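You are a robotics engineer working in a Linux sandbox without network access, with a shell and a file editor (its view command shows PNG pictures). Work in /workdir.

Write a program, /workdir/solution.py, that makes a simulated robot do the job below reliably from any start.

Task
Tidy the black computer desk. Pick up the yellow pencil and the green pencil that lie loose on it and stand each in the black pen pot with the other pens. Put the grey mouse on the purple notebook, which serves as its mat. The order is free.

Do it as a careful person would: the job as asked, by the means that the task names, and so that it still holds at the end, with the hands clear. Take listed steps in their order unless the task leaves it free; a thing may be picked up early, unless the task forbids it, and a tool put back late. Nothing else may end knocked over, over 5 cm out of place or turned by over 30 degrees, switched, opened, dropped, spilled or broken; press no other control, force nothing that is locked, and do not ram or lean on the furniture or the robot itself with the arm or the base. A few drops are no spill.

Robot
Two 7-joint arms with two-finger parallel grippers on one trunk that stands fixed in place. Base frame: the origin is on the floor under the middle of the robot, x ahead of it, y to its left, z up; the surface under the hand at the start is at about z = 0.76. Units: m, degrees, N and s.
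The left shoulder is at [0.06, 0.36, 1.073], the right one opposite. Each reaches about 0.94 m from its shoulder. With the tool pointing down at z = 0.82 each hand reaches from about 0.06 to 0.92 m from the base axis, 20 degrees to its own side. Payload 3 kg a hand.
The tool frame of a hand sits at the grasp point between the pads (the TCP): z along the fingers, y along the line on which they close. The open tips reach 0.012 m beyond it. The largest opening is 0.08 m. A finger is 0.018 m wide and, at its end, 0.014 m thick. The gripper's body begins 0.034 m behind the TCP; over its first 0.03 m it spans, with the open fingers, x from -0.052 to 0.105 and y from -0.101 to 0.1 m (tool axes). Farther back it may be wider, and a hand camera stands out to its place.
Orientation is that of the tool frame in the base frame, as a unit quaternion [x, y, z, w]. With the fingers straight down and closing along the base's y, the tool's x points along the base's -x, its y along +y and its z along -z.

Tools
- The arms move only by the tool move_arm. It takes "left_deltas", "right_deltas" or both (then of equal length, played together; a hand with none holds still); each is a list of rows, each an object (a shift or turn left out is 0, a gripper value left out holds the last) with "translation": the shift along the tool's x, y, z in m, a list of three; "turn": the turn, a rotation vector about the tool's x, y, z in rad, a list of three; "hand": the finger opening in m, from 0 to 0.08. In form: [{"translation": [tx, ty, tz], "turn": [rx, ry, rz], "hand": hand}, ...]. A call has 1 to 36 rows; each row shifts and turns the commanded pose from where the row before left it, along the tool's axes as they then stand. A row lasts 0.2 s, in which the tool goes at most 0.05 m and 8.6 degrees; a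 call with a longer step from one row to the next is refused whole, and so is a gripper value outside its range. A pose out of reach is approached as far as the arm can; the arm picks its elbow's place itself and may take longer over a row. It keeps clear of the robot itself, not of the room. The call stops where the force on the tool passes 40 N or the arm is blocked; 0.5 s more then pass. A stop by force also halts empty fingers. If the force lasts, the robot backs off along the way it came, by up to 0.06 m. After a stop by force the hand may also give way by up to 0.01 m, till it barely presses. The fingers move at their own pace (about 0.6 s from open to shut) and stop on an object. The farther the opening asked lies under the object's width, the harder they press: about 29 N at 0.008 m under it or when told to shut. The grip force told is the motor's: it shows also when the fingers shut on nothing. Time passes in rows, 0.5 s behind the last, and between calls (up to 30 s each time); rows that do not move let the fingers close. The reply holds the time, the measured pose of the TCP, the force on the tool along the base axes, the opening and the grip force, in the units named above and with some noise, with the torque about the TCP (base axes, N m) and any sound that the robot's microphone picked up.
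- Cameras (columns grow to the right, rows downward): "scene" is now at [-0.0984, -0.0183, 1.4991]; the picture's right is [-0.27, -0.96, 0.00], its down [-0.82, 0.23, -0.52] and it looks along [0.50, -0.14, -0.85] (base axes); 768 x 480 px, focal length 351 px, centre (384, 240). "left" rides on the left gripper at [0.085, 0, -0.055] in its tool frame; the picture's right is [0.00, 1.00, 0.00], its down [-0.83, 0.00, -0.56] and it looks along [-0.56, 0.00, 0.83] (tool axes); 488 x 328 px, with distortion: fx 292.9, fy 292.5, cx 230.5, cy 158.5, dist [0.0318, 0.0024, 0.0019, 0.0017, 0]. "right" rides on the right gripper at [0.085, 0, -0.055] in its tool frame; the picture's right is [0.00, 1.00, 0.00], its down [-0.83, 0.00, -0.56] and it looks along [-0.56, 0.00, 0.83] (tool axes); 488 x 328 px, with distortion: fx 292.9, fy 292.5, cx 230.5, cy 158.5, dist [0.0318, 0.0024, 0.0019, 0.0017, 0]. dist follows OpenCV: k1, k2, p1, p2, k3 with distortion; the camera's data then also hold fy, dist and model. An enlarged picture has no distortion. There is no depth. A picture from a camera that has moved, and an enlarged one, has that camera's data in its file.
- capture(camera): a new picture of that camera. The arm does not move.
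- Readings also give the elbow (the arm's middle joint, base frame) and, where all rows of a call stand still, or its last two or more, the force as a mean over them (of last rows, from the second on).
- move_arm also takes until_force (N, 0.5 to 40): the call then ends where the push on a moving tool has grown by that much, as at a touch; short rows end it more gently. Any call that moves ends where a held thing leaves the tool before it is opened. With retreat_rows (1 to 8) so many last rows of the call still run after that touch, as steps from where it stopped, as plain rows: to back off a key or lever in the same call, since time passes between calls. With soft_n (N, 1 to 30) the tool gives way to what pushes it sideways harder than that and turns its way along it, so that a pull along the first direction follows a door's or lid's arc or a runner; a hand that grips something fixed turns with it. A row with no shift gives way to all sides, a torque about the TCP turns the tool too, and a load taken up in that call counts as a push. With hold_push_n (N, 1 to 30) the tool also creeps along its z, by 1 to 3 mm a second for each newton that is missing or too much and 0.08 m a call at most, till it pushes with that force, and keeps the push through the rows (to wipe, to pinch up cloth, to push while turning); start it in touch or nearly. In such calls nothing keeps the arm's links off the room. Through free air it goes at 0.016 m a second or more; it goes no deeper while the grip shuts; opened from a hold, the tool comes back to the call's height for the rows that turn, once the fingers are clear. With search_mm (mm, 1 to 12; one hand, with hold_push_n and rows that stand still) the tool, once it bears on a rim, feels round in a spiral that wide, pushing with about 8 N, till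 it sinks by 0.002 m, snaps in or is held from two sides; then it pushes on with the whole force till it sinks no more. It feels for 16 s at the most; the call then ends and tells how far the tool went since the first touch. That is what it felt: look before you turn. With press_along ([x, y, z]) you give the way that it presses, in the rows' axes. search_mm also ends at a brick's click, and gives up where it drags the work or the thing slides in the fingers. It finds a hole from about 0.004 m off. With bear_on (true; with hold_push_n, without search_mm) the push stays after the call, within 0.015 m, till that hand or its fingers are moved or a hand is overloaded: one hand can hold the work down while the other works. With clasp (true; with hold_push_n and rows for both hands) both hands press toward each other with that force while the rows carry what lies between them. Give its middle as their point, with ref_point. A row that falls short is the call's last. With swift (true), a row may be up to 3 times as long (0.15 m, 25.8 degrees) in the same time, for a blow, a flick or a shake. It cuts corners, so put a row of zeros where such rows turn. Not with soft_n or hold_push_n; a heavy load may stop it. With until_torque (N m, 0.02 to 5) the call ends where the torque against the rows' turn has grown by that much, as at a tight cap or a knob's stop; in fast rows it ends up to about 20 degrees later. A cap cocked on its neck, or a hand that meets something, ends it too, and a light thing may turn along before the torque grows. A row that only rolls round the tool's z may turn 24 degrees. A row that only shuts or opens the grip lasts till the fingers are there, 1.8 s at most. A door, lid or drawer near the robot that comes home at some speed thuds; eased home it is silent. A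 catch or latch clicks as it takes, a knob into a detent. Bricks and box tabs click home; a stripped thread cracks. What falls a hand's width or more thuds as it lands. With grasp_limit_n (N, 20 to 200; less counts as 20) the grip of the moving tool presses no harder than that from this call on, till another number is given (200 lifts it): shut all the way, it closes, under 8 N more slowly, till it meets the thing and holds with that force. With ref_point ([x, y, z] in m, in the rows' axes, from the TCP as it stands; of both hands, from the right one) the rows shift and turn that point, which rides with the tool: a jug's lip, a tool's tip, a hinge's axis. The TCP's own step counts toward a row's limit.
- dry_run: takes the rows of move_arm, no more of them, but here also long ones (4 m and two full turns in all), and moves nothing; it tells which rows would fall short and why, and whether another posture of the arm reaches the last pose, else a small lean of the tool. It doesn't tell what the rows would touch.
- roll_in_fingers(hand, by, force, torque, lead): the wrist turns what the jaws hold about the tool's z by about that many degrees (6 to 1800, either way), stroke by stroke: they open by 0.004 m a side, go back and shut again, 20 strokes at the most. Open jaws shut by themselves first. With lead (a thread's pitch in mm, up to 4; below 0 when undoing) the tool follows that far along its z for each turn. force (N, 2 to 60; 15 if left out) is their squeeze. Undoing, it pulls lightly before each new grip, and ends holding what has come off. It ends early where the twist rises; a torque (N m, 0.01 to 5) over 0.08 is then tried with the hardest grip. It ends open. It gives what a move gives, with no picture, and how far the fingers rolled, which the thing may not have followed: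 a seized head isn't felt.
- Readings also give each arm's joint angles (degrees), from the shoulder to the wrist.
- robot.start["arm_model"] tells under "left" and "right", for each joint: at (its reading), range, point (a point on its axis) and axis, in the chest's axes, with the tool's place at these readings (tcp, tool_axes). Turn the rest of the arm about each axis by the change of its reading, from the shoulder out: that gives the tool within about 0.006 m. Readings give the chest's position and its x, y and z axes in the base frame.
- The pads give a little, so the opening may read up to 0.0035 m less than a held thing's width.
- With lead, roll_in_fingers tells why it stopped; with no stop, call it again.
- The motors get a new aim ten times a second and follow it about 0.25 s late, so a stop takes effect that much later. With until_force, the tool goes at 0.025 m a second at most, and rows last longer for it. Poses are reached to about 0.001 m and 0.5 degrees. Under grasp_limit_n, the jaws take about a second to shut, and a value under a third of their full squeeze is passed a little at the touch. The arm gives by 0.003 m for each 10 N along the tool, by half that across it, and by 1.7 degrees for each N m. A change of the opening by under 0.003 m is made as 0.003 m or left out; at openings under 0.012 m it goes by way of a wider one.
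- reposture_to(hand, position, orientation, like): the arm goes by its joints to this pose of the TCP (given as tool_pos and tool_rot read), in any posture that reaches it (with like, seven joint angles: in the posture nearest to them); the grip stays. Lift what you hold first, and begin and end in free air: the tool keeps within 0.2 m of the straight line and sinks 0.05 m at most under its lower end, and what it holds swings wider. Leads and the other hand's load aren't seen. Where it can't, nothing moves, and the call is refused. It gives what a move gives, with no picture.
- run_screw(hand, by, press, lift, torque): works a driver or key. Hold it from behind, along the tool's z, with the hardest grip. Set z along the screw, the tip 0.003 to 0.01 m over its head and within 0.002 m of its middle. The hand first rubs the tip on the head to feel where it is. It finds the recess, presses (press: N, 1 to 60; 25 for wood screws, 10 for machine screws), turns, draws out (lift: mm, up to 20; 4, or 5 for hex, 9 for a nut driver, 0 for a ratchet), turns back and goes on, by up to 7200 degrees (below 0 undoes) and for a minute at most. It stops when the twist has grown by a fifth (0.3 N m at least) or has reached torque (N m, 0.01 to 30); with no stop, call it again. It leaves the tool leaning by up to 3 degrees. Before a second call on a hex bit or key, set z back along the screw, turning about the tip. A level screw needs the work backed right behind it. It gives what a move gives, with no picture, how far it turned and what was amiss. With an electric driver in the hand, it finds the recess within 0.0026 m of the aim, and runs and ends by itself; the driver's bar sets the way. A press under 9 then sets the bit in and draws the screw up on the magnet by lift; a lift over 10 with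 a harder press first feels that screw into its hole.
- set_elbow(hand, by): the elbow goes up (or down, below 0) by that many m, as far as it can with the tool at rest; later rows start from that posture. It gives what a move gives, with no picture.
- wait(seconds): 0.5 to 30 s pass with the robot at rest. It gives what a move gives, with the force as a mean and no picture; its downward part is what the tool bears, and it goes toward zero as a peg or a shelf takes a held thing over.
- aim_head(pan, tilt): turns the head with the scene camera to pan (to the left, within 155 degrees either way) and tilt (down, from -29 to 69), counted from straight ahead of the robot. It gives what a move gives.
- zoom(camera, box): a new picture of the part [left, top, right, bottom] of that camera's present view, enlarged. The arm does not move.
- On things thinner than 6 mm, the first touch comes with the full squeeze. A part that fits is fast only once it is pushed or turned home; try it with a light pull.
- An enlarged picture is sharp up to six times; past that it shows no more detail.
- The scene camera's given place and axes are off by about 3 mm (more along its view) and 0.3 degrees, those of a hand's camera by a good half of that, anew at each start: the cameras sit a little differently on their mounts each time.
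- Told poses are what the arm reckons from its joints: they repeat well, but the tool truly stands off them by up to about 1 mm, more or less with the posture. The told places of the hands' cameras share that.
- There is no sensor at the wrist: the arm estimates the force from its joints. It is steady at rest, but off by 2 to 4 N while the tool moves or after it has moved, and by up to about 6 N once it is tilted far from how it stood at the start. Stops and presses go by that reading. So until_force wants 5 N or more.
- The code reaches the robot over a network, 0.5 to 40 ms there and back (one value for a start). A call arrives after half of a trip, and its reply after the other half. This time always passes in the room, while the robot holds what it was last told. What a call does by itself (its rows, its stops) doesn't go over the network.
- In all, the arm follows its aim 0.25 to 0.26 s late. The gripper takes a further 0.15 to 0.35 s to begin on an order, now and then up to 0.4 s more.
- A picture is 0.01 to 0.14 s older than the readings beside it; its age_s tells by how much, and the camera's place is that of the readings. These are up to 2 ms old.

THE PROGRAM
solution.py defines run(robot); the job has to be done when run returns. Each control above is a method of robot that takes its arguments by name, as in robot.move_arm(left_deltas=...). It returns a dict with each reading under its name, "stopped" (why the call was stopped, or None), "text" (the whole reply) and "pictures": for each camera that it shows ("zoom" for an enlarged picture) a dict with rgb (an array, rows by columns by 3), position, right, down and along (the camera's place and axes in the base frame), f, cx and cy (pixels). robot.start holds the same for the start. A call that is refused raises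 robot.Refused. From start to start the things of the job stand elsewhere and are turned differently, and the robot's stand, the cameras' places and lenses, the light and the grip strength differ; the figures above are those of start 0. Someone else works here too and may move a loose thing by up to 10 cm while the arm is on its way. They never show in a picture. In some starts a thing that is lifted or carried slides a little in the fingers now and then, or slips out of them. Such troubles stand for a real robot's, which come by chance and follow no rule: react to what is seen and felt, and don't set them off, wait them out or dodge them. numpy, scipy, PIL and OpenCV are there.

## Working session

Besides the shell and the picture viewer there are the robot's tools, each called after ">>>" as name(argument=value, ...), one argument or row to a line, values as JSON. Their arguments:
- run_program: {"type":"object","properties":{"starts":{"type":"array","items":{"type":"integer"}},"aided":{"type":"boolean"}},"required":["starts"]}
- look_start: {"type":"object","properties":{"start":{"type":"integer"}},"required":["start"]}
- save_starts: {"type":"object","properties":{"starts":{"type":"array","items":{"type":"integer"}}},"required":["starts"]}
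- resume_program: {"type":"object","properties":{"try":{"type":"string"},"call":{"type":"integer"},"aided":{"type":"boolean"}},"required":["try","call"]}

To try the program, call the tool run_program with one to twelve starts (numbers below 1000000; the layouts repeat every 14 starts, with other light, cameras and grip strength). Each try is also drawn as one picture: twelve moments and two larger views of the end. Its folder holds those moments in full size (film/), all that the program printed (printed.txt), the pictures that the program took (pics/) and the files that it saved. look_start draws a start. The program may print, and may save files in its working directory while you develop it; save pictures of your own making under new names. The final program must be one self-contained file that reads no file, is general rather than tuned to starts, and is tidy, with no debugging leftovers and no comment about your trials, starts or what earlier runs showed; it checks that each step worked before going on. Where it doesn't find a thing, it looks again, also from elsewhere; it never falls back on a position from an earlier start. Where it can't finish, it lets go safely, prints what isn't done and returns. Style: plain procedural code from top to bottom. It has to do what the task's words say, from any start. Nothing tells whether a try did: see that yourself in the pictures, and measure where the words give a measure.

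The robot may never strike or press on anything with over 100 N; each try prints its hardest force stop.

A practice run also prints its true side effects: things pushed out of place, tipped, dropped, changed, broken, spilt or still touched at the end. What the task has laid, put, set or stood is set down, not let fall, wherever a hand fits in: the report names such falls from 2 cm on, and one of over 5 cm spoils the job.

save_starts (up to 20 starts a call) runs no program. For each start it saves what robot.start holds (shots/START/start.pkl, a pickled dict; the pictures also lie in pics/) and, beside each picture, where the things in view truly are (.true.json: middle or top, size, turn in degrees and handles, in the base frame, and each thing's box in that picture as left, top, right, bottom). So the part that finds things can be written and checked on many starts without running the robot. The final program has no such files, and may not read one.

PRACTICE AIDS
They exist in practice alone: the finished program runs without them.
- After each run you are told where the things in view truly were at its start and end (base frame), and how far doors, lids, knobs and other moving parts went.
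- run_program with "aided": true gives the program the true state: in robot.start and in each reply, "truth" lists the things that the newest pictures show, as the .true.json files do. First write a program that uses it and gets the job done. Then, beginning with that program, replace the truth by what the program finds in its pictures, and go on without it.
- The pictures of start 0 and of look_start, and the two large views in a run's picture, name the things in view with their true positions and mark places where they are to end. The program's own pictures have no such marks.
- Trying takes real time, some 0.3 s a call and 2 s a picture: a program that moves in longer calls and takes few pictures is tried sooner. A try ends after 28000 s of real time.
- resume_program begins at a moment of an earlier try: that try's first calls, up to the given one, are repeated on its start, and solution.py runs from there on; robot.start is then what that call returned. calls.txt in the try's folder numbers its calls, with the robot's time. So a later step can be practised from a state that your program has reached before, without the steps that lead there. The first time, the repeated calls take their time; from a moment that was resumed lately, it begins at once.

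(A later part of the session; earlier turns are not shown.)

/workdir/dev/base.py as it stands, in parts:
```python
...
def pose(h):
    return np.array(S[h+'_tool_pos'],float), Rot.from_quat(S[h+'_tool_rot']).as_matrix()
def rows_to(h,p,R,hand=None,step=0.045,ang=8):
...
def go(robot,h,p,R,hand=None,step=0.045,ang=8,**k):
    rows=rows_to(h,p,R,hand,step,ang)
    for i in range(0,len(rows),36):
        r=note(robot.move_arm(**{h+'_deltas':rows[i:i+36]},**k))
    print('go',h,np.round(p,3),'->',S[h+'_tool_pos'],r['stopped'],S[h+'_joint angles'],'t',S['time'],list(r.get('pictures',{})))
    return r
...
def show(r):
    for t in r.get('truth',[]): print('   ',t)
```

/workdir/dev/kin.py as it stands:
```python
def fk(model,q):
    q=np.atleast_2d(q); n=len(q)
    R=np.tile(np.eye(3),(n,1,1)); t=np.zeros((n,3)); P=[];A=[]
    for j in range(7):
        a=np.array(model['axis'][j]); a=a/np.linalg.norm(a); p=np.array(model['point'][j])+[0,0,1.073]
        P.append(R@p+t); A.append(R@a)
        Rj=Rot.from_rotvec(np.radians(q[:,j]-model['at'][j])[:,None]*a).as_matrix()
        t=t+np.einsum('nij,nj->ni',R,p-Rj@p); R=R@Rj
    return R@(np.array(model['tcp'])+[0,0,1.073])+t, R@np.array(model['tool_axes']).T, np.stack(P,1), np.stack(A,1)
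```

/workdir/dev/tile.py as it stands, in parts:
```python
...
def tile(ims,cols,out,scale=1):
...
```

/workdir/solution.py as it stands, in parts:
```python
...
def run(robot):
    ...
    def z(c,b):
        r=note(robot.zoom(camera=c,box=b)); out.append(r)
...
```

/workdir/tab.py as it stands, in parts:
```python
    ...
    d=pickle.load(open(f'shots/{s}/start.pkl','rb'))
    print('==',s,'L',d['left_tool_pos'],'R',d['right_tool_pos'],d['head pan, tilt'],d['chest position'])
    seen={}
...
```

View /workdir/v/a.png

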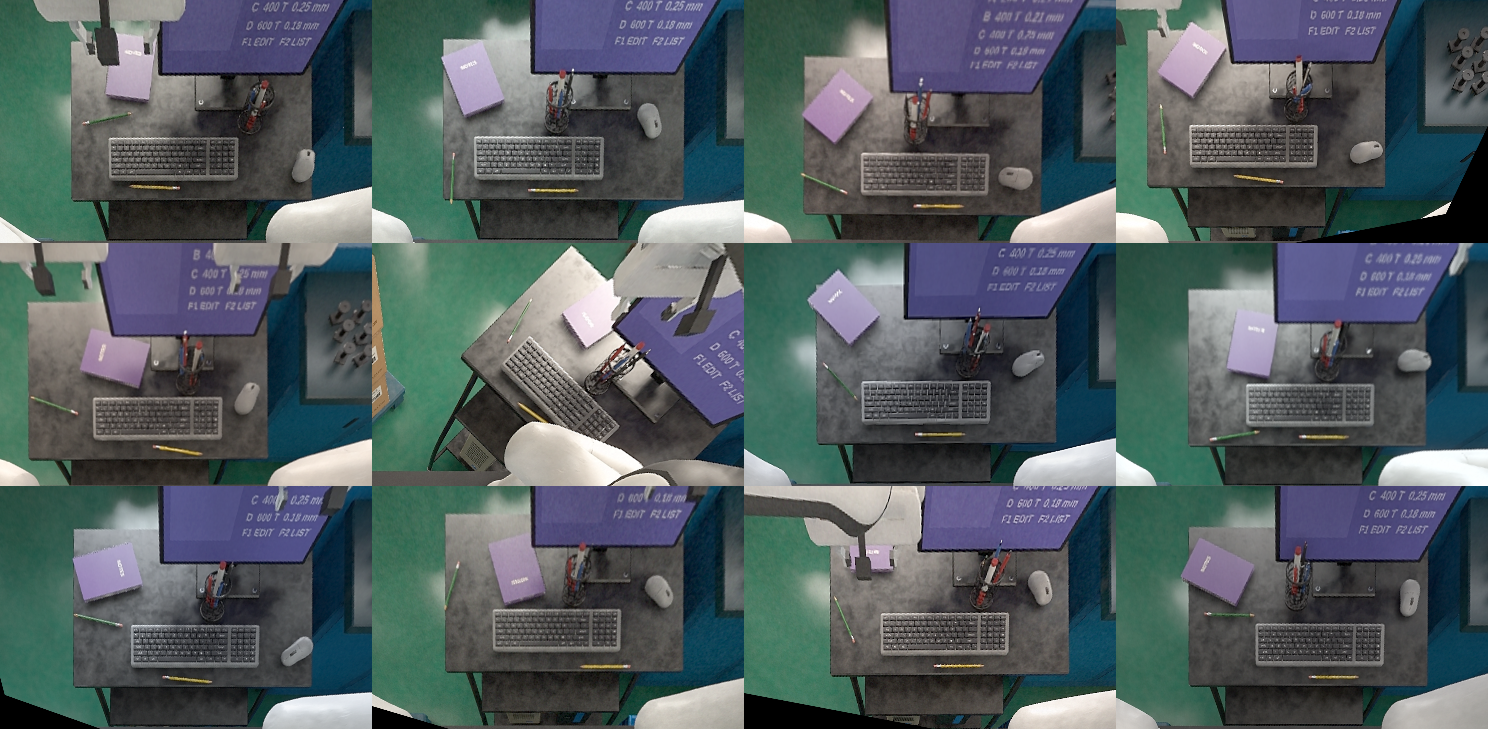

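```bash
cd /workdir
cat > dev/p0_head.py <<'E'
"""Tidy the desk: stand two pencils in the pen pot and put the mouse on the notebook."""
import cv2
import numpy as np
from scipy import ndimage, optimize
from scipy.spatial.transform import Rotation

SIDES = ("left", "right")
UP = np.array([0.0, 0.0, 1.0])

# Sizes of the furniture and of the things (m).
DESK_Z = 0.76
DESK_SIZE = np.array([0.56, 0.84])
SCREEN_ON_DESK = np.array([0.083, -0.12])     # from the desk's middle: to its back, to its left
SCREEN_WIDTH, SCREEN_BOTTOM, SCREEN_TOP = 0.442, DESK_Z + 0.065, DESK_Z + 0.344
SIZE = {"keyboard": np.array([0.135, 0.44, 0.026]),
        "notebook": np.array([0.21, 0.155, 0.013]),
        "mouse": np.array([0.112, 0.063, 0.038])}
PENCILS = ("yellow pencil", "green pencil")
PENCIL_LENGTH, PENCIL_RADIUS = 0.172, 0.004
POT_RADIUS, POT_BORE, POT_FLOOR, POT_RIM = 0.04, 0.036, DESK_Z + 0.004, DESK_Z + 0.098

# The hand, in tool axes.
CAMERA_AT = np.array([0.085, 0.0, -0.055])
CAMERA_AXES = np.array([[0.0, 1.0, 0.0], [-0.827, 0.0, -0.563], [-0.563, 0.0, 0.827]])
FINGERTIP, FINGER_HALF_WIDTH, WIDE_OPEN = 0.012, 0.009, 0.08
HAND_BOXES = np.array([[[-0.021, -0.101, -0.065], [0.021, 0.101, -0.034]],
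                       [[-0.031, -0.103, -0.100], [0.031, 0.103, -0.065]],
                       [[-0.055, -0.018, -0.085], [-0.031, 0.018, -0.044]],
                       [[0.074, -0.016, -0.086], [0.108, 0.016, -0.053]],
                       [[0.031, -0.008, -0.108], [0.074, 0.008, -0.074]]])

rng = np.random.default_rng(0)
arms = {}       # each arm's joint model
now = {}        # the robot's latest readings
world = {}      # what has been seen, by name


# ---------------------------------------------------------------- geometry

def norm(v):
    return np.linalg.norm(v, axis=-1)


def unit(v):
    v = np.asarray(v, float)
    return v / np.maximum(norm(v), 1e-9)[..., None]


def heading(yaw):
    """Level unit vectors at these angles (rad)."""
    yaw = np.asarray(yaw, float)
    return np.stack([np.cos(yaw), np.sin(yaw), np.zeros_like(yaw)], -1)


def yaw_of(v):
    return np.arctan2(v[..., 1], v[..., 0])


def turn(axis, angle):
    """Rotation matrices about these axes by these angles (rad)."""
    vectors = unit(axis) * np.asarray(angle, float)[..., None]
    return Rotation.from_rotvec(vectors.reshape(-1, 3)).as_matrix().reshape(vectors.shape + (3,))


def swing(a, b):
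    """The shortest rotations that take the unit vectors a to b."""
    axis = np.cross(a, b)
    return turn(axis, np.arctan2(norm(axis), np.sum(a * b, -1)))


def apply(rotation, v):
    return (rotation @ np.asarray(v, float)[..., None])[..., 0]


def grid(*values):
    """Every combination of these values, one to a row."""
    return np.stack(np.meshgrid(*values, indexing="ij"), -1).reshape(-1, len(values))


def into(frame, points):
    """Base-frame points in the axes of a thing that has a place and a yaw."""
    return (points - frame["at"]) @ turn(UP, frame["yaw"])


def out_of(frame, points):
    return frame["at"] + points @ turn(UP, frame["yaw"]).T


def box_distance(points, half):
    """Signed distance of points from a box that is centred on their origin."""
    over = np.abs(points) - half
    outside = np.maximum(over, 0)
    return np.sqrt(np.einsum("...i,...i", outside, outside)) + np.minimum(over.max(-1), 0)


def segment_distance(points, a, b):
    along = np.clip(np.sum((points - a) * (b - a), -1) / np.sum((b - a) ** 2, -1), 0, 1)
    return norm(points - a - along[..., None] * (b - a))


def box_points(low, high, spacing):
    """Points on the faces of a box."""
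    points = grid(*[np.linspace(a, b, int(np.ceil((b - a) / spacing)) + 1) for a, b in zip(low, high)])
    return points[np.any(np.isclose(points, low) | np.isclose(points, high), 1)]


def shortfall(value, wanted):
    """0 where the value is as large as wanted, growing to 1 where it is nil."""
    return np.maximum(1 - value / wanted, 0) ** 2


E
cat > dev/p1_kin.py <<'E'
# ---------------------------------------------------------------- the arms' kinematics

def learn_arms(start):
    chest = np.array(start["chest position"], float)
    axes = np.array(start["chest axes"], float)
    for side in SIDES:
        model = start["arm_model"][side]
        joint_axes = unit(np.array(model["axis"]) @ axes)
        arms[side] = {"at": np.array(model["at"]), "range": np.array(model["range"]).T,
                      "point": chest + np.array(model["point"]) @ axes, "axis": joint_axes,
                      "cross": np.cross(np.eye(3), joint_axes[:, None]),
                      "tcp": chest + np.array(model["tcp"]) @ axes,
                      "tool": Rotation.from_matrix((np.array(model["tool_axes"]) @ axes).T).as_matrix()}


def shoulder(side):
    return arms[side]["point"][0]


def joints(side):
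    return np.array(now[side + "_joint angles"], float)


def tool(side):
    return np.array(now[side + "_tool_pos"], float), Rotation.from_quat(now[side + "_tool_rot"]).as_matrix()


def forward(side, q):
    """Tool place, tool axes, joint points and joint axes for rows of joint angles."""
    arm = arms[side]
    angles = np.radians(q - arm["at"])
    rotation = np.tile(np.eye(3), (len(q), 1, 1))
    place = np.tile(arm["point"][0], (len(q), 1))
    links = np.diff(np.vstack([arm["point"], arm["tcp"]]), axis=0)
    points, axes = [], []
    for j, cross in enumerate(arm["cross"]):
        points.append(place)
        axes.append(rotation @ arm["axis"][j])
        angle = angles[:, j, None, None]
        rotation = rotation @ (np.eye(3) + np.sin(angle) * cross + (1 - np.cos(angle)) * (cross @ cross))
        place = place + rotation @ links[j]
    return place, rotation @ arm["tool"], np.stack(points, 1), np.stack(axes, 1)


def inverse(side, places, rotations, q, rounds=12, relax=0.0):
    """Joint angles near q for these tool poses, whether they get there, and how freely the tool moves there.

    With relax, the spare joint motion is spent on getting away from the joints' limits.
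    """
    low, high = arms[side]["range"]
    for step in range(rounds + 1):
        place, rotation, points, axes = forward(side, q)
        twist = 0.5 * np.cross(rotation, rotations, axis=1).sum(2)
        error = np.hstack([places - place, 0.3 * twist])
        jacobian = np.concatenate([np.cross(axes, place[:, None] - points), 0.3 * axes], 2)
        square = jacobian.transpose(0, 2, 1) @ jacobian
        if step == rounds:
            break
        ease = -relax * (step < rounds - 6) * ((2 * q - low - high) / (high - low)) ** 3
        wanted = error - apply(jacobian.transpose(0, 2, 1), ease)
        change = ease + (jacobian @ np.linalg.solve(square + 3e-4 * np.eye(6), wanted[..., None]))[..., 0]
        change /= np.maximum(np.abs(change).max(1, keepdims=True) / 0.4, 1)
        q = np.clip(q + np.degrees(change), low + 4, high - 4)
    reached = (norm(error) < 0.002) & (np.sum(rotation * rotations, (1, 2)) > 2.9)
    return q, reached, np.sqrt(np.maximum(np.linalg.eigvalsh(square)[:, 0], 0))


def seed_postures(side, places):
    """Random elbow-up postures that point roughly at these places."""
    arm = arms[side]
    q = rng.uniform([-40, -40, -50, 60, -140, 20, -190], [40, 50, 50, 140, 140, 130, 100], (len(places), 7))
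    ahead = np.c_[q[:, :1] * 0, q[:, 1:]]
    wrist = forward(side, ahead)[2][:, 4] - shoulder(side)
    bearing = np.angle(np.exp(1j * (yaw_of(places - shoulder(side)) - yaw_of(wrist))))
    q[:, 0] = np.degrees(bearing) * arm["axis"][0][2]
    return q


# ---------------------------------------------------------------- what the arms may hit

def hand_boxes(opening):
    """The hand with its fingers, as boxes in tool axes."""
    inner = opening / 2
    finger = np.array([[[-0.009, inner, -0.008], [0.009, inner + 0.014, FINGERTIP]],
                       [[-0.010, inner, -0.020], [0.010, inner + 0.020, -0.008]],
                       [[-0.011, inner, -0.034], [0.011, inner + 0.026, -0.020]]])
    return np.concatenate([HAND_BOXES, finger, np.sort(finger * [1, -1, 1], axis=1)])


def hand_points(opening):
    return np.vstack([box_points(low, high, 0.036) for low, high in hand_boxes(opening)])


def arm_balls(side, q):
    """Balls that cover the arm from the upper arm to the flange, then coarse ones for the hand."""
    place, rotation, points, axes = forward(side, q)
    top, elbow, wrist = points[:, 2], points[:, 3], points[:, 4]
    forearm = unit(axes[:, 4] * np.sum(axes[:, 4] * (wrist - elbow), 1, keepdims=True))
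    balls = [(top + t * (shoulder(side) - top), 0.07) for t in (0.55, 0.25)]
    balls += [(elbow + s * axes[:, 3], 0.07) for s in (-0.05, 0.05)]
    balls += [(wrist - t * forearm, 0.07) for t in (0.31, 0.23)]
    balls += [(wrist - t * forearm + s * axes[:, 5], r)
              for t, s, r in ((0.15, 0.03, 0.06), (0.15, -0.03, 0.06), (0.08, 0.06, 0.05), (0.08, -0.06, 0.05),
                              (0, 0.075, 0.055), (0, -0.075, 0.055), (0, 0, 0.06))]
    balls += [(place + rotation @ np.array(at), r)
              for at, r in (([0, 0, -0.245], 0.055), ([0, 0, -0.19], 0.06), ([0, 0, -0.135], 0.05),
                            ([0, 0.055, -0.125], 0.035), ([0, -0.055, -0.125], 0.035),
                            ([0, 0.06, -0.06], 0.05), ([0, -0.06, -0.06], 0.05),
                            ([0, 0, -0.02], 0.05), ([0.08, 0, -0.07], 0.035))]
    return np.stack([centre for centre, _ in balls], 1), np.array([radius for _, radius in balls])


def solids(skip=()):
    """The things seen so far, as upright boxes: their frame and their half sizes."""
    boxes = []
    if "desk" in world:
        desk = world["desk"]
        for at, half in (([0.016, 0, 0.205], [0.022, 0.236, 0.155]), ([0.07, 0, 0.15], [0.04, 0.05, 0.15]),
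                         ([0.05, 0, 0], [0.11, 0.135, 0.014])):
            boxes.append(({"at": out_of(desk, np.r_[SCREEN_ON_DESK, 0] + at), "yaw": desk["yaw"]}, np.array(half)))
    for name, size in SIZE.items():
        if name in world and name not in skip:
            boxes.append((world[name], size * [0.5, 0.5, 1]))
    return boxes


def thing_gap(points, skip=()):
    """Distance of points from the things on the desk."""
    gap = np.ones(points.shape[:-1])
    for frame, half in solids(skip):
        gap = np.minimum(gap, box_distance(into(frame, points), half))
    if "pot" in world and "pot" not in skip:
        offset = points - world["pot"]["at"]
        beside, above = norm(offset[..., :2]), offset[..., 2]
        flare = POT_RADIUS + np.clip(above - 0.07, 0, 0.03)
        gap = np.minimum(gap, box_distance(np.stack([beside, above], -1), np.stack([flare, flare * 0 + 0.18], -1)))
    for name in PENCILS:
        if name in world and name not in skip:
            gap = np.minimum(gap, segment_distance(points, *world[name]["ends"]) - PENCIL_RADIUS)
    return gap


def room_gap(side, points):
    """How far points lie inside the space that is taken as free: over the desk, round it, and on the way to it."""
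    if "desk" not in world:
        near = 0.3 - norm((points - shoulder(side))[..., :2])
        return np.maximum(near, points[..., 2] - SCREEN_TOP - 0.04)
    flat = points * [1, 1, 0]
    desk = into(world["desk"], points)[..., :2]
    around = -box_distance(desk + [0.15, 0], DESK_SIZE / 2 + [0.2, 0.28])
    between = 0.3 - segment_distance(flat, shoulder(side) * [1, 1, 0], world["desk"]["at"] * [1, 1, 0])
    return np.minimum(np.maximum(around, between), points[..., 2] - DESK_Z)


def arm_gap(side, q, skip=()):
    """The arm's clearance from the room, the things on the desk, and the rest of the robot."""
    centres, radii = arm_balls(side, q)
    links, sizes = centres[:, :-4], radii[:-4]
    gap = np.minimum(np.min(thing_gap(links, skip) - sizes, 1), np.min(room_gap(side, links) - sizes, 1) + 0.015)
    other = SIDES[side == "left"]
    other_centres, other_radii = arm_balls(other, joints(other)[None])
    squares = norm(centres)[..., None] ** 2 + norm(other_centres[0]) ** 2 - 2 * centres @ other_centres[0].T
    gap = np.minimum(gap, np.min(np.sqrt(np.abs(squares)) - radii[:, None] - other_radii, (1, 2)) - 0.03)
    posts = [(shoulder(other), 0.13, 0), (np.array([-0.1, 0, 1.55]), 0.09, 0), (shoulder(side), 0.115, 8)]
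    for top, radius, first in posts:
        to_post = segment_distance(centres[:, first:], top, top * [1, 1, 0]) - radii[first:] - radius
        gap = np.minimum(gap, to_post.min(1))
    to_upper_arm = norm(centres[:, -7:, None] - centres[:, None, :2]) - radii[-7:, None] - radii[:2]
    return np.minimum(gap, to_upper_arm.min((1, 2)))


def placed(places, rotations, points):
    """Points given in tool axes, in the base frame for each tool pose."""
    return places[..., None, :] + points @ np.swapaxes(rotations, -1, -2)


def hand_gap(places, rotations, points, skip=()):
    return thing_gap(placed(places, rotations, points), skip).min(-1)


# ---------------------------------------------------------------- planning

def postures_for(side, chains, skip=(), limit=60, seeds=14):
    """Ways for one arm to run through chains of tool poses, the best first.

    chains holds the places and the rotations (chain, pose, ...) and a cost for each chain.
    A way is (cost, chain, posture at the chain's first pose).
    """
    places, rotations, costs = chains
    wrists = places - 0.207 * rotations[..., 2]
    costs = np.where(norm(wrists - shoulder(side)).max(1) < 0.8, costs, np.inf)
    order = np.argsort(costs)[:np.isfinite(costs).sum()]
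    low, high = arms[side]["range"]
    for first in range(0, min(len(order), 4 * limit), limit):
        chain = np.repeat(order[first:first + limit], seeds)
        q = seed_postures(side, places[chain, -1])
        q[::seeds] = joints(side)
        q, good, _ = inverse(side, places[chain, -1], rotations[chain, -1], q, 36, 0.15)
        cost = np.zeros(len(q))
        for k in reversed(range(places.shape[1])):
            q, chain, cost = q[good], chain[good], cost[good]
            if not len(q):
                break
            q, good, freedom = inverse(side, places[chain, k], rotations[chain, k], q, 6)
            gap, play = arm_gap(side, q, skip), np.minimum(q - low, high - q).min(1)
            good &= (gap > 0.008) & (play > 7) & (freedom > 0.02)
            cost = np.maximum(cost, 3 * shortfall(gap, 0.05) + 2 * shortfall(play, 30) + 2 * shortfall(freedom, 0.07))
        else:
            if good.any():
                q, chain, cost = q[good], chain[good], cost[good]
                cost += costs[chain] + np.abs(q - joints(side)).max(1) / 300
                cost += np.sum((q[:, [1, 2, 4]] / [120, 120, 200]) ** 2, 1)
                return [(cost[i], chain[i], q[i]) for i in np.argsort(cost)]
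    return []


def subdivide(knots, parts):
    """Paths (path, knot, ...) with each leg cut into parts."""
    share = np.arange(parts)[:, None] / parts
    legs = knots[:, :-1, None] * (1 - share) + knots[:, 1:, None] * share
    return np.concatenate([legs.reshape(len(knots), -1, knots.shape[-1]), knots[:, -1:]], 1)


def path_costs(side, paths, load):
    """The least clearance of joint paths, and their cost. A load is best kept low and over the desk."""
    count, length = paths.shape[:2]
    q = paths.reshape(-1, 7)
    skip = (load["name"],) if load else ()
    place, rotation = forward(side, q)[:2]
    points = hand_points(now[side + "_width"])
    points = placed(place, rotation, np.vstack([points, load["points"]]) if load else points)
    gap = np.minimum(arm_gap(side, q, skip), thing_gap(points, skip).min(1))
    gap = np.minimum(gap, room_gap(side, points[:, ::3]).min(1)).reshape(count, length)
    steps = norm(np.diff(place.reshape(count, length, 3), axis=1)) + norm(np.diff(paths, axis=1)) / 600
    rate = 1 + 12 * shortfall(gap, 0.03 if load else 0.05)
    if load:
        middle = place + rotation @ load["points"].mean(0)
        off_desk = box_distance(into(world["desk"], middle)[:, :2], DESK_SIZE / 2 - 0.09)
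        rate += (12 * (middle[:, 2] - DESK_Z) + 40 * np.maximum(off_desk, 0)).reshape(count, length)
    return gap, np.sum(steps * (rate[:, 1:] + rate[:, :-1]) / 2, 1)


def plan_path(side, goal, load=None):
    """Postures that lead clear of everything from the present one to the goal, or None."""
    start = joints(side)
    knots = 3 * int(np.clip(np.abs(goal - start).max() / 50 + 1, 2, 4))
    share = np.linspace(0, 1, knots + 1)
    line = start + share[:, None] * (goal - start)
    line_places, line_rotations = forward(side, line)[:2]
    if load and "up" in load:
        line_rotations = swing(line_rotations @ load["up"], UP) @ line_rotations
    ends = line_places[[0, -1]]
    end_gaps = path_costs(side, line[None, [0, -1]], load)[0][0]
    along = np.linspace(0, 1, 3 * knots + 1)
    needed = np.minimum(0.014, np.minimum(end_gaps[0] - 0.004 + 0.1 * along, end_gaps[1] - 0.004 + 0.1 * (1 - along)))
    if not load:
        gap = path_costs(side, subdivide(line[None], 3), load)[0][0]
        if gap.min() > min(0.04, end_gaps.min() - 0.003) and np.all(gap > needed):
            return line[knots // 3::knots // 3] if np.abs(goal - start).max() > 60 else line[-1:]
    best, best_cost = None, np.inf
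    vias = ends[0] + np.array([[1 / 3], [2 / 3]]) * (ends[1] - ends[0])
    spread = min(0.04 + 0.15 * norm(ends[1] - ends[0]) + np.abs(goal - start).max() / 3000, 0.15)
    for scale in (1, 0.7, 0.45, 0.25):
        tries = vias + rng.normal(0, spread * scale, (40, 2, 3)) * rng.uniform(0, 1.3, (40, 1, 3))
        tries[0] = vias
        corners = np.concatenate([np.tile(ends[0], (40, 1, 1)), tries, np.tile(ends[1], (40, 1, 1))], 1)
        places = subdivide(corners, knots // 3).reshape(-1, 3)
        q, reached, _ = inverse(side, places, np.tile(line_rotations, (40, 1, 1)), np.tile(line, (40, 1)), 8)
        paths = q.reshape(40, knots + 1, 7)
        paths[:, 0], paths[:, -1] = start, goal
        gaps, costs = path_costs(side, subdivide(paths, 3), load)
        blocked = np.maximum(needed - gaps, 0).sum(1)
        costs += 100 * (blocked > 0) + 1000 * blocked + 100 * (np.abs(np.diff(paths, axis=1)).max((1, 2)) > 55)
        if costs.min() < best_cost:
            best, best_cost, vias = paths[costs.argmin()], costs.min(), tries[costs.argmin()]
    return best[1:] if best_cost < 100 else None


E
cat > dev/p2_move.py <<'E'
# ---------------------------------------------------------------- moving

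def call(action, **arguments):
    """Run one of the robot's controls and note its readings."""
    reply = action(**arguments)
    now.update({key: value for key, value in reply.items() if key != "pictures"})
    return reply


def glide(robot, side, poses, step=0.02, **options):
    """Move the tool in straight lines through these poses. Returns why it stopped early, or None."""
    place, rotation = tool(side)
    rows = []
    for next_place, next_rotation in poses:
        twist = Rotation.from_matrix(rotation.T @ next_rotation).as_rotvec()
        count = int(np.ceil(max(norm(next_place - place) / step, norm(twist) / min(6 * step, 0.13), 1e-6)))
        for i in range(count):
            axes = rotation @ Rotation.from_rotvec(twist * i / count).as_matrix()
            rows.append({"translation": ((next_place - place) @ axes / count).tolist(),
                         "turn": (twist / count).tolist()})
        place, rotation = next_place, next_rotation
    for first in range(0, len(rows), 36):
        stopped = call(robot.move_arm, **{side + "_deltas": rows[first:first + 36]}, **options)["stopped"]
        if stopped:
            return stopped
    return None


def shift(robot, side, offset, step=0.02, **options):
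    place, rotation = tool(side)
    return glide(robot, side, [(place + offset, rotation)], step, **options)


def set_fingers(robot, side, opening, **options):
    call(robot.move_arm, **{side + "_deltas": [{"hand": float(opening)}, {}, {}]}, **options)
    return now[side + "_width"]


def follow(robot, side, path):
    """Go through these postures. False where the arm refuses, is stopped or ends up otherwise than planned."""
    for q in path:
        place, rotation = forward(side, q[None])[:2]
        try:
            reply = call(robot.reposture_to, hand=side, position=place[0].tolist(), like=q.tolist(),
                         orientation=Rotation.from_matrix(rotation[0]).as_quat().tolist())
        except robot.Refused as refusal:
            log("refused", q.round(), refusal)  #DBG
            return False
        if reply["stopped"] or np.abs(joints(side) - q).max() > 20:
            log("follow off", q.round(), joints(side), reply["stopped"])  #DBG
            return False
    return True


def holds(side, load):
    return now[side + "_width"] > load["width"] / 2


def go_to(robot, side, chains, load=None, skip=()):
    """Bring the tool to the first pose of the best chain that can be run. Returns that chain's number, or None."""
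    tried = []
    for _, chain, goal in postures_for(side, chains, skip):
        if any(np.abs(goal - other).max() < 20 for other in tried):
            continue
        tried.append(goal)
        path = plan_path(side, goal, load)
        log("path", side, goal.round(), None if path is None else len(path))  #DBG
        if path is not None and follow(robot, side, path):
            return chain
        if len(tried) == 5 or load and not holds(side, load):
            break
    return None


def rest_pose(side, bearing):
    place = shoulder(side) + 0.33 * heading(bearing) + [0, 0, 0.19]
    return place, turn(UP, bearing) @ np.diag([-1.0, 1.0, -1.0])


def draw_back(robot, side):
    """Before anything is known of the room: draw the hand up and back along its own arm."""
    place, rotation = tool(side)
    bearing = yaw_of(place - shoulder(side))
    glide(robot, side, [(rest_pose(side, bearing)[0], rotation)], 0.04)


def rest(robot, side):
    """Fold the arm up by its own shoulder, out of the head camera's view and the other arm's way."""
    outward = np.sign(shoulder(side)[1])
    poses = [rest_pose(side, outward * bearing) for bearing in (0.15, -0.2, 0.6)]
    if norm(tool(side)[0] - poses[0][0]) < 0.02:
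        return True
    places, rotations = (np.array(part)[:, None] for part in zip(*poses))
    return go_to(robot, side, (places, rotations, np.arange(3.0))) is not None


E
cat > dev/off.py <<'E'
import sys,pickle,json,time,numpy as np
def load(parts):
    G={'log':print}
    exec(compile(''.join(open('dev/'+p).read() for p in parts),'sol','exec'),G); return G
def truth(s):
    seen={}
    for k in [x for x in range(s%14,400,14)]:
      for c in ['scene','left','right']:
        try: T=json.load(open(f'shots/{k}/pics/000_{c}.true.json'))['things']
        except Exception: continue
        for t in T: seen[(t['name'],tuple(np.round(t['centre'],2)))]=t
    return list(seen.values())
E
cat > dev/t2.py <<'E'
from off import *
G=load(['p0_head.py','p1_kin.py','p2_move.py']); globals().update(G)
st=pickle.load(open('shots/0/start.pkl','rb')); learn_arms(st); now.update(st)
world['desk']={'at':np.array([0.58,-0.12,0.76]),'yaw':0.}
world['pot']={'at':np.array([0.559,-0.318,0.76])}
world['keyboard']={'at':np.array([0.43,-0.056,0.76]),'yaw':0.}
print(forward('left',np.array([[27.6, -34.2, -10.9, 154.2, -6.8, 59.7, 21.7]]))[0],forward('right',np.array([[42.8, -32.0, -22.1, 151.6, 56.4, 49.4, -104.0]]))[0])
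print(len(hand_points(0.08)), arm_gap('left',joints('left')[None]),arm_gap('right',joints('right')[None]))
for side in SIDES:
    p,R=rest_pose(side,0.15*np.sign(shoulder(side)[1])); t=time.time()
    w=postures_for(side,(p[None,None],R[None,None],np.zeros(1))); print(w[:2],time.time()-t)
    P=plan_path(side,w[0][2]); print(P,time.time()-t); now[side+'_joint angles']=w[0][2]
for side in SIDES:
    yaw=np.radians(np.arange(-90,91,15.)); R=turn(UP,yaw)@np.diag([-1.,1,-1])@turn([0,1,0],-np.radians(60))
    P=np.array([0.54,-0.318,0.925])+np.linspace(0.18,0,4)[:,None]*UP
    t=time.time(); w=postures_for(side,(np.tile(P,(len(yaw),1,1)),np.repeat(R[:,None],4,1),yaw*0)); print(time.time()-t,len(w))
    for c in range(len(yaw)):
        x=[a for a in w if a[1]==c]
        if x: print(np.degrees(yaw[c]).round(),round(x[0][0],2),x[0][2].round(),len(x))
    if w: t=time.time(); P=plan_path(side,w[0][2],{'name':'x','points':np.array([[0,0,0],[0.14,0,0.08]])}); print(P.round(),forward(side,P)[0].round(2),time.time()-t)
E
python3 dev/t2.py
```

```text
[[0.39959432 0.26018008 1.0499024 ]] [[ 0.41966417 -0.11923567  1.1207846 ]]
164 [0.13737409] [0.11379242]
[(np.float64(0.24881705174987637), np.int64(0), array([  0.22070611, -39.81582906,  -5.68766195, 126.76159037,
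        -3.64229474,  92.90504119,   4.25541811])), (np.float64(0.2509542475835126), np.int64(0), array([ -2.37384959, -39.67859129,  -4.01822624, 126.77978921,
        -2.56671549,  92.82251078,   2.9993182 ]))] 0.011727094650268555
[[  0.22070611 -39.81582906  -5.68766195 126.76159037  -3.64229474
   92.90504119   4.25541811]] 0.018373727798461914
[(np.float64(0.20395448213016032), np.int64(0), array([ -7.52973284, -39.56894714,  -0.69777669, 126.81086304,
        -0.44181413,  92.75595418,   0.51643848])), (np.float64(0.21454400274295288), np.int64(0), array([  4.76958788, -40.19400095,  -8.60425593, 126.72755296,
        -5.54536197,  93.13275694,   6.47751152]))] 0.010962724685668945
[[ -7.52973284 -39.56894714  -0.69777669 126.81086304  -0.44181413
   92.75595418   0.51643848]] 0.0169522762298584
0.03674626350402832 47
-90.0 1.48 [ 39.  36.  18.  80.  59.  29. -85.] 8
-75.0 1.31 [ 65.  35. -13.  81.  79.  21. -83.] 11
-60.0 1.65 [ 10.  53.  58.  81. -89.  16.  49.] 12
-45.0 1.44 [ 74.  37. -25.  90.  -8.  -3.  24.] 9
-30.0 1.29 [ 91.  43. -48.  88. -14.   7.  51.] 7
[[ 17. -38.  -5. 136.  -4.  76.  22.]
 [ 35. -28.  -8. 138. -12.  59.  40.]
 [ 55. -14. -17. 129. -25.  48.  56.]
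 [ 79.   3. -36. 118. -33.  37.  65.]
 [ 98.  25. -53. 106. -25.  22.  61.]
 [ 91.  43. -48.  88. -14.   7.  51.]] [[ 0.43  0.29  1.21]
 [ 0.47  0.18  1.16]
 [ 0.51  0.06  1.13]
 [ 0.54 -0.05  1.11]
 [ 0.54 -0.19  1.11]
 [ 0.54 -0.32  1.1 ]] 0.3606269359588623
0.044028282165527344 57
-90.0 2.71 [-76. -69.  80. 126.   8.  69.  83.] 5
-15.0 2.62 [ -49.  -32.   48.  139. -140.   -6. -195.] 1
15.0 4.17 [  70.  -69.  -72.  153. -115.   33.   61.] 2
30.0 1.15 [  -7.  -26.   11.  151.  100.   26. -111.] 10
45.0 1.12 [  14.  -25.  -15.  150.   81.   34. -111.] 10
60.0 1.16 [  18.  -21.  -25.  145.   68.   49. -113.] 6
75.0 1.28 [ -10.  -12.   -3.  137.   65.   72. -120.] 12
90.0 1.48 [ -17.   -5.    1.  128.   57.   85. -126.] 11
[[  -6.  -39.   -4.  130.    7.   87.  -14.]
 [  -5.  -38.   -7.  133.   15.   82.  -28.]
 [  -3.  -37.  -10.  137.   24.   76.  -42.]
 [  -1.  -36.  -12.  140.   33.   70.  -55.]
 [   1.  -34.  -14.  144.   42.   63.  -67.]
 [   4.  -32.  -15.  147.   51.   57.  -79.]
 [   7.  -30.  -15.  149.   61.   50.  -90.]
 [  10.  -28.  -15.  150.   71.   42. -101.]
 [  14.  -25.  -15.  150.   81.   34. -111.]] [[ 0.4  -0.4   1.25]
 [ 0.42 -0.39  1.23]
 [ 0.44 -0.37  1.21]
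 [ 0.46 -0.36  1.19]
 [ 0.48 -0.35  1.18]
 [ 0.49 -0.34  1.16]
 [ 0.51 -0.33  1.14]
 [ 0.52 -0.33  1.12]
 [ 0.54 -0.32  1.1 ]] 0.47504234313964844
```

>>> save_starts(
  starts=[20,21,22,23,24,25,26,28,29,30,31,32,34,35,36,37,38,39,40,42],
)

```text
shots/20: start.pkl, pics/000_scene.true.json, pics/000_right.true.json, pics/000_left.true.json
shots/21: start.pkl, pics/000_scene.true.json, pics/000_right.true.json, pics/000_left.true.json
shots/22: start.pkl, pics/000_scene.true.json, pics/000_right.true.json, pics/000_left.true.json
shots/23: start.pkl, pics/000_scene.true.json, pics/000_right.true.json, pics/000_left.true.json
shots/24: start.pkl, pics/000_scene.true.json, pics/000_right.true.json, pics/000_left.true.json
shots/25: start.pkl, pics/000_scene.true.json, pics/000_right.true.json, pics/000_left.true.json
shots/26: start.pkl, pics/000_scene.true.json, pics/000_right.true.json, pics/000_left.true.json
shots/28: start.pkl, pics/000_scene.true.json, pics/000_right.true.json, pics/000_left.true.json
shots/29: start.pkl, pics/000_scene.true.json, pics/000_right.true.json, pics/000_left.true.json
shots/30: start.pkl, pics/000_scene.true.json, pics/000_right.true.json, pics/000_left.true.json
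shots/31: start.pkl, pics/000_scene.true.json, pics/000_right.true.json, pics/000_left.true.json
shots/32: start.pkl, pics/000_scene.true.json, pics/000_right.true.json, pics/000_left.true.json
shots/34: start.pkl, pics/000_scene.true.json, pics/000_right.true.json, pics/000_left.true.json
shots/35: start.pkl, pics/000_scene.true.json, pics/000_right.true.json, pics/000_left.true.json
shots/36: start.pkl, pics/000_scene.true.json, pics/000_right.true.json, pics/000_left.true.json
shots/37: start.pkl, pics/000_scene.true.json, pics/000_right.true.json, pics/000_left.true.json
shots/38: start.pkl, pics/000_scene.true.json, pics/000_right.true.json, pics/000_left.true.json
shots/39: start.pkl, pics/000_scene.true.json, pics/000_right.true.json, pics/000_left.true.json
shots/40: start.pkl, pics/000_scene.true.json, pics/000_right.true.json, pics/000_left.true.json
shots/42: start.pkl, pics/000_scene.true.json, pics/000_right.true.json, pics/000_left.true.json
```

```bash
cd /workdir; cat > dev/p3_see.py <<'E'
# ---------------------------------------------------------------- pictures

def camera_axes(picture):
    return np.array([picture["right"], picture["down"], picture["along"]], float)


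def project(picture, points):
    """Pixel places (column, row) of base-frame points; far outside the picture for points it cannot show."""
    local = (points - picture["position"]) @ camera_axes(picture).T
    depth = np.maximum(local[..., 2], 1e-3)
    x, y = np.clip(local[..., 0] / depth, -3, 3), np.clip(local[..., 1] / depth, -3, 3)
    k1, k2, p1, p2, k3 = picture.get("dist", np.zeros(5))
    r = np.minimum(x * x + y * y, 2)
    gain = 1 + r * (k1 + r * (k2 + r * k3))
    x, y = x * gain + 2 * p1 * x * y + p2 * (r + 2 * x * x), y * gain + p1 * (r + 2 * y * y) + 2 * p2 * x * y
    pixels = np.stack([picture["cx"] + picture["f"] * x, picture["cy"] + picture.get("fy", picture["f"]) * y], -1)
    return np.where(local[..., 2:] > 0.01, pixels - 0.5, -1e4)


def rays(picture, pixels):
    matrix = np.array([[picture["f"], 0, picture["cx"]], [0, picture.get("fy", picture["f"]), picture["cy"]], [0, 0, 1]])
    flat = cv2.undistortPoints(np.reshape(pixels, (-1, 1, 2)) + 0.5, matrix, np.array(picture.get("dist", np.zeros(5))))
    return unit(np.c_[flat[:, 0], np.ones(len(flat))] @ camera_axes(picture))


def at_height(picture, points, z):
    """Where the lines of sight through these points meet the height z."""
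    sight = points - picture["position"]
    return picture["position"] + sight * ((z - picture["position"][2]) / sight[..., 2:])


def sample(picture, image, points):
    """The values of an image of the picture's size at base-frame points; 0 outside it."""
    pixels = project(picture, points).astype(np.float32).reshape(-1, 2)
    count = len(pixels)
    pixels = np.pad(pixels, ((0, -count % 1024), (0, 0))).reshape(-1, 1024, 2)
    values = cv2.remap(np.asarray(image, np.float32), pixels, None, cv2.INTER_LINEAR)
    return values.reshape((-1,) + image.shape[2:])[:count].reshape(points.shape[:-1] + image.shape[2:])


def in_view(picture, points, border=0):
    pixels = project(picture, points)
    return np.all((pixels >= border) & (pixels <= np.array(picture["rgb"].shape[1::-1]) - 1 - border), -1)


def blur(image, sigma):
    return cv2.GaussianBlur(np.asarray(image, np.float32), (0, 0), sigma)


def ramp(value, low, high):
    return np.clip((value - low) / (high - low), 0, 1)


def hsv(rgb):
    """Hue (degrees), saturation and value (0 to 1)."""
    return np.moveaxis(cv2.cvtColor(np.asarray(rgb, np.float32) / 255, cv2.COLOR_RGB2HSV), -1, 0)


def hue_near(hue, middle, width):
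    return ramp(np.abs((hue - middle + 180) % 360 - 180), 1.25 * width, 0.75 * width)


def refine(score, start, steps):
    """Climb from start to the nearest peak of a score."""
    start = np.asarray(start, float)
    result = optimize.minimize(lambda x: -score(x), start, method="Nelder-Mead",
                               options={"initial_simplex": np.vstack([start, start + np.diag(steps)]),
                                        "xatol": 1e-4, "fatol": 1e-4})
    return result.x, -result.fun


def posed(poses, points):
    """Points of a thing's own frame in the base frame, for each pose (x, y, yaw) of the thing."""
    poses = np.asarray(poses, float)
    return placed(poses * [1, 1, 0], turn(UP, poses[..., 2]), points)


def outline(half, count):
    """Points round a rectangle, and the outward normals there."""
    t = (np.arange(count) + 0.5) / count * 2 - 1
    one = np.ones(count)
    points = np.vstack([np.c_[one, t], np.c_[-one, t], np.c_[t, one], np.c_[t, -one]])
    return points * half, np.trunc(points)


# ---------------------------------------------------------------- finding the desk by its monitor

def find_desk(picture):
    """The desk's middle and yaw, from the violet screen that stands on it, or None."""
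    hue, saturation, value = hsv(blur(picture["rgb"], 1))
    violet = hue_near(hue, 249, 15) * ramp(saturation, 0.2, 0.35) * ramp(value, 0.15, 0.25)
    labels, count = ndimage.label(ndimage.binary_opening(violet > 0.5, iterations=2))
    if not count:
        return None
    pixels = np.argwhere(labels == 1 + np.argmax(np.bincount(labels.ravel())[1:]))[:, ::-1]
    sight = rays(picture, pixels.mean(0))[0]
    middle = np.array([0, (SCREEN_BOTTOM + SCREEN_TOP) / 2])
    if len(pixels) < 500 or sight[2] > -0.1:
        return None
    edge, normals = outline(np.array([SCREEN_WIDTH, SCREEN_TOP - SCREEN_BOTTOM]) / 2, 14)

    def contrast(poses, image, reach):
        inner, outer = (sample(picture, image, posed(poses, np.c_[np.zeros(len(edge)), middle + edge + s * normals]))
                        for s in (-reach, reach))
        return np.mean(inner * (1 - outer), -1)

    guess = at_height(picture, picture["position"] + sight, middle[1])
    offsets = np.arange(-0.24, 0.25, 0.02)
    poses = np.r_[guess[:2], yaw_of(sight)] + grid(offsets, offsets, np.radians(np.arange(-75, 76, 5)))
    scores = contrast(poses, blur(violet, 2), 0.02)
    fits = []
    for pose in poses[np.argsort(-scores)[:6]]:
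        for reach in (0.012, 0.005):
            image = blur(violet, 0.5 * reach * picture["f"] / norm(guess - picture["position"]))
            pose, score = refine(lambda x: contrast(x, image, reach), pose, [reach, reach, 3 * reach])
        fits.append((score, *pose))
    score, *pose = max(fits)
    log("desk", np.round(pose, 3), round(score, 2))  #DBG
    if score < 0.42:
        return None
    return {"at": posed(pose, np.array([[*-SCREEN_ON_DESK, DESK_Z]]))[0], "yaw": pose[2]}


E
cat > dev/t3.py <<'E'
from off import *
import os
G=load(['p0_head.py','p1_kin.py','p2_move.py','p3_see.py']); globals().update(G)
res=[]
G['log']=lambda *a: res.append(a[1:])
S=sorted(map(int,os.listdir('shots')),key=lambda s:(s%14,s))
for L in range(14):
    print(L,end=': ')
    for s in [s for s in S if s%14==L]:
        st=pickle.load(open(f'shots/{s}/start.pkl','rb')); res.clear(); t=time.time()
        d=find_desk(st['pictures']['scene']); print(res[0][0] if res else None,'%.2f'%res[0][1] if res else '',end=' | ')
    print(round(time.time()-t,2))
E
python3 dev/t3.py
```

```text
0: [ 0.673 -0.24  -0.006] 0.61 | [ 0.667 -0.242 -0.025] 0.68 | [ 0.664 -0.237 -0.001] 0.67 | [ 0.659 -0.244 -0.008] 0.75 | 0.3
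1: [ 0.671 -0.241 -0.019] 0.66 | [ 0.66  -0.237 -0.   ] 0.71 | [ 0.672 -0.246 -0.029] 0.58 | 0.35
2: [ 0.613 -0.195 -0.008] 0.81 | [ 0.608 -0.186  0.003] 0.76 | [ 0.63  -0.192 -0.028] 0.73 | 0.31
3: [ 0.713 -0.095  0.001] 0.71 | [ 0.713 -0.095 -0.029] 0.78 | [ 0.708 -0.095 -0.007] 0.74 | 0.29
4: [ 0.611 -0.085  0.   ] 0.52 | [ 0.61  -0.091 -0.011] 0.71 | [ 0.616 -0.092 -0.026] 0.56 | 0.31
5: [ 0.432 -0.846 -0.783] 0.35 | [ 0.45  -0.852 -0.798] 0.38 | [ 0.603 -0.866  0.299] 0.11 | [ 0.443 -0.858 -0.786] 0.29 | [ 0.436 -0.844 -0.779] 0.19 | [ 0.444 -0.847 -0.799] 0.29 | 0.3
6: [ 0.67  -0.243 -0.002] 0.84 | [ 0.657 -0.237  0.008] 0.60 | [ 0.676 -0.25  -0.052] 0.65 | 0.31
7: [ 0.653 -0.237 -0.002] 0.71 | [ 0.668 -0.248  0.003] 0.49 | [ 0.672 -0.244 -0.006] 0.75 | 0.4
8: [ 0.664 -0.244 -0.007] 0.63 | [ 0.663 -0.243 -0.001] 0.84 | [ 0.656 -0.245  0.003] 0.78 | 0.31
9: [ 0.717 -0.242 -0.   ] 0.62 | [ 0.707 -0.239 -0.007] 0.81 | [ 0.716 -0.24  -0.023] 0.80 | 0.3
10: [ 0.707 -0.287  0.004] 0.79 | [ 0.724 -0.286 -0.005] 0.73 | [ 0.714 -0.283  0.002] 0.72 | 0.31
11: [ 0.67  -0.244 -0.011] 0.75 | [ 0.668 -0.239 -0.023] 0.72 | [ 0.66  -0.237  0.005] 0.73 | 0.32
12: [ 0.718 -0.293 -0.017] 0.77 | [ 0.712 -0.291 -0.007] 0.67 | [ 0.72  -0.294 -0.002] 0.66 | 0.31
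13: None  | None  | None  | None  | None  | 0.01
```

```bash
cd /workdir; cat > dev/p5_look.py <<'E'
# ---------------------------------------------------------------- looking

def camera_now(robot, camera):
    """A camera's data as it stands, without taking a picture."""
    data = dict(robot.start["pictures"][camera])
    if camera == "scene":
        return now.get("scene", data)
    place, rotation = tool(camera)
    data["position"] = place + rotation @ CAMERA_AT
    data["right"], data["down"], data["along"] = CAMERA_AXES @ rotation.T
    return data


def capture(robot, camera):
    picture = call(robot.capture, camera=camera)["pictures"][camera]
    if camera == "scene":
        now["scene"] = picture
    keep(camera, picture)  #DBG
    return picture


def enlarge(robot, camera, points):
    """An enlarged picture of the part of a camera's view that holds these points."""
    data = camera_now(robot, camera)
    full = np.array(data["rgb"].shape[1::-1])
    pixels = np.clip(project(data, points), 0, full)
    size = full * np.clip(np.max(np.ptp(pixels, axis=0) / full), 1 / 6, 0.98)
    corner = np.clip((pixels.min(0) + pixels.max(0) - size) / 2, 0, full - size)
    box = np.r_[corner, corner + size].astype(int).tolist()
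    picture = call(robot.zoom, camera=camera, box=box)["pictures"]["zoom"]
    keep(camera, picture)  #DBG
    return picture


def surroundings(place, reach, height=0.0):
    """Points round a place on the desk, from the desk's top up to a height."""
    ring = place * [1, 1, 0] + reach * heading(np.arange(8) * np.pi / 4)
    return np.vstack([ring + DESK_Z * UP, ring + (DESK_Z + height) * UP])


def hidden(eyes, target):
    """Whether the monitor stands between these eyes and the target."""
    if "desk" not in world:
        return np.zeros(eyes.shape[:-1], bool)
    frame, half = solids()[0]
    sight = target + np.linspace(0.05, 1, 40)[:, None] * (eyes[..., None, :] - target)
    return box_distance(into(frame, sight), half).min(-1) < 0.012


def view_poses(target, eyes, costs):
    """One-pose chains that put a hand's camera at one of these places, looking at the target."""
    costs = np.where(hidden(eyes, target), np.inf, costs)
    rolls = np.arange(12) * np.pi / 6
    along = np.repeat(unit(target - eyes), len(rolls), 0)
    right = apply(swing(-UP, along), heading(np.tile(rolls, len(eyes))))
    rotations = np.stack([right, np.cross(along, right), along], -1) @ CAMERA_AXES
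    places = np.repeat(eyes, len(rolls), 0) - rotations @ CAMERA_AT
    gap = hand_gap(places, rotations, hand_points(WIDE_OPEN))
    gap = np.minimum(gap, thing_gap(places - 0.2 * rotations[..., 2]) - 0.06)
    costs = np.repeat(costs, len(rolls)) + 3 * shortfall(gap, 0.06) + 0.6 * (1 + rotations[:, 2, 2])
    return places[:, None], rotations[:, None], np.where(gap > 0.02, costs, np.inf)


def eyes_around(target, distances, leans, bearings):
    """Places above a target, and each one's distance, lean from upright and bearing."""
    choice = grid(distances, leans, bearings)
    lean = choice[:, 1:2]
    return target + choice[:, :1] * (np.sin(lean) * heading(choice[:, 2]) + np.cos(lean) * UP), choice


def look_down(robot, side, target, distance):
    """Bring a hand's camera above the target. False where it cannot get there."""
    eyes, choice = eyes_around(target, distance * np.array([1, 1.25, 1.6]), [0.05, 0.3, 0.55, 0.8], np.arange(8) * np.pi / 4)
    costs = 2.5 * choice[:, 1] + choice[:, 0] / distance
    return go_to(robot, side, view_poses(target, eyes, costs)) is not None


def look_aslant(robot, side, target, distance, lean, before):
    """Bring a hand's camera to a view of the target at about that lean, unlike the views from the places before."""
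    eyes, choice = eyes_around(target, distance * np.array([1, 1.2]), lean * np.array([0.7, 1, 1.3]), np.arange(18) * np.pi / 9)
    apart = np.min([norm(unit(eyes - target) - unit(eye - target)) for eye in before], 0)
    costs = 3 * np.abs(choice[:, 1] - lean) + choice[:, 0] / distance + 10 * shortfall(apart, 0.7)
    return go_to(robot, side, view_poses(target, eyes, np.where(apart > 0.25, costs, np.inf))) is not None


def face(robot, target):
    """Turn the head to a place."""
    sight = target - camera_now(robot, "scene")["position"]
    tilt = np.degrees(np.arctan2(-sight[2], norm(sight[:2])))
    call(robot.aim_head, pan=float(np.clip(np.degrees(yaw_of(sight)), -150, 150)), tilt=float(np.clip(tilt, 0, 68)))
    return capture(robot, "scene")


def nearest_side(place):
    return sorted(SIDES, key=lambda side: norm(shoulder(side) - place))


E
cat > dev/dbg.py <<'E'
import pickle, time
KEPT=[]; TAG=['']
def log(*a):
    print('[%.0f]'%now.get('time',0),*a)
def keep(camera,picture):
    KEPT.append({'tag':TAG[0],'camera':camera,'pic':{k:(v if k!='rgb' else cv2.imencode('.png',v)[1]) for k,v in picture.items()},'truth':now.get('truth'),'now':{k:v for k,v in now.items() if k not in('scene','truth','text','arm_model')}})
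def dump():
    pickle.dump(KEPT,open('kept.pkl','wb'))
E
cat > dev/x_collect.py <<'E'
def take_truth():
    for t in now.get('truth',[]):
        c=np.array(t['centre']); y=np.radians(t['yaw']); at=np.r_[c[:2],DESK_Z]
        if t['name']=='pen pot': world['pot']={'at':at}
        if t['name']=='keyboard': world['keyboard']={'at':at,'yaw':y+np.pi/2}
        if t['name']=='notebook': world['notebook']={'at':at,'yaw':y+np.pi/2}
        if t['name']=='computer mouse': world['mouse']={'at':at,'yaw':y+np.pi/2}
        if t['name']=='pencil':
            n=PENCILS[int(into(world['desk'],c)[1]>0.2)]
            world[n]={'ends':c+np.outer([-0.086,0.086],heading(y))}
def run(robot):
    try: run2(robot)
    finally: dump()
def run2(robot):
    now.update(robot.start); learn_arms(robot.start)
    for s in SIDES: draw_back(robot,s)
    TAG[0]='first'; p=capture(robot,'scene')
    d=find_desk(p)
    if d is None:
        print('no desk'); d={'at':posed([0.44,-0.847,-0.785],np.array([[*-SCREEN_ON_DESK,DESK_Z]]))[0],'yaw':-0.785}
    world['desk']=d; take_truth()
    for s in SIDES: rest(robot,s)
    TAG[0]='head'; p=face(robot,d['at']); d=find_desk(p) or d; world['desk']=d; take_truth()
    for y in (-0.2,0.2):
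        TAG[0]='half'; enlarge(robot,'scene',out_of(d,grid([-0.3,0.3],[y-0.25,y+0.25],[0.])));take_truth()
    if 'mouse' not in world: world['mouse']={'at':np.array([0.173,-0.74,0.76]),'yaw':np.radians(92)}
    pot=world['pot']['at']; side=nearest_side(pot)[0]; T=pot+0.11*UP
    TAG[0]='potscene'; enlarge(robot,'scene',surroundings(pot,0.07,0.19))
    eyes=[]
    for i in range(4):
        ok=look_down(robot,side,T,0.27) if i==0 else look_aslant(robot,side,T,0.27,0.6,eyes)
        if not ok: print('no view',i); continue
        TAG[0]='pot'; p=enlarge(robot,side,surroundings(pot,0.06,0.18)); eyes.append(p['position']); print('eye',unit(p['position']-T).round(2))
    for name in ('mouse','yellow pencil','green pencil','notebook'):
        if name not in world: print('missing',name); continue
        c=world[name]['ends'].mean(0) if name in PENCILS else world[name]['at']
        s=nearest_side(c)[0]
        if s!=side: rest(robot,side); side=s
        if look_down(robot,side,c,0.26):
            TAG[0]=name; p=capture(robot,side); print('eye',name,unit(p['position']-c).round(2))
            if name!='notebook' and look_aslant(robot,side,c,0.26,0.5,[p['position']]): capture(robot,side)
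        else: print('no view',name)
    print('END',now['time'])
E
cat dev/p0_head.py dev/dbg.py dev/p1_kin.py dev/p2_move.py dev/p3_see.py dev/p5_look.py dev/x_collect.py > solution.py
```

```text
(no output)
```

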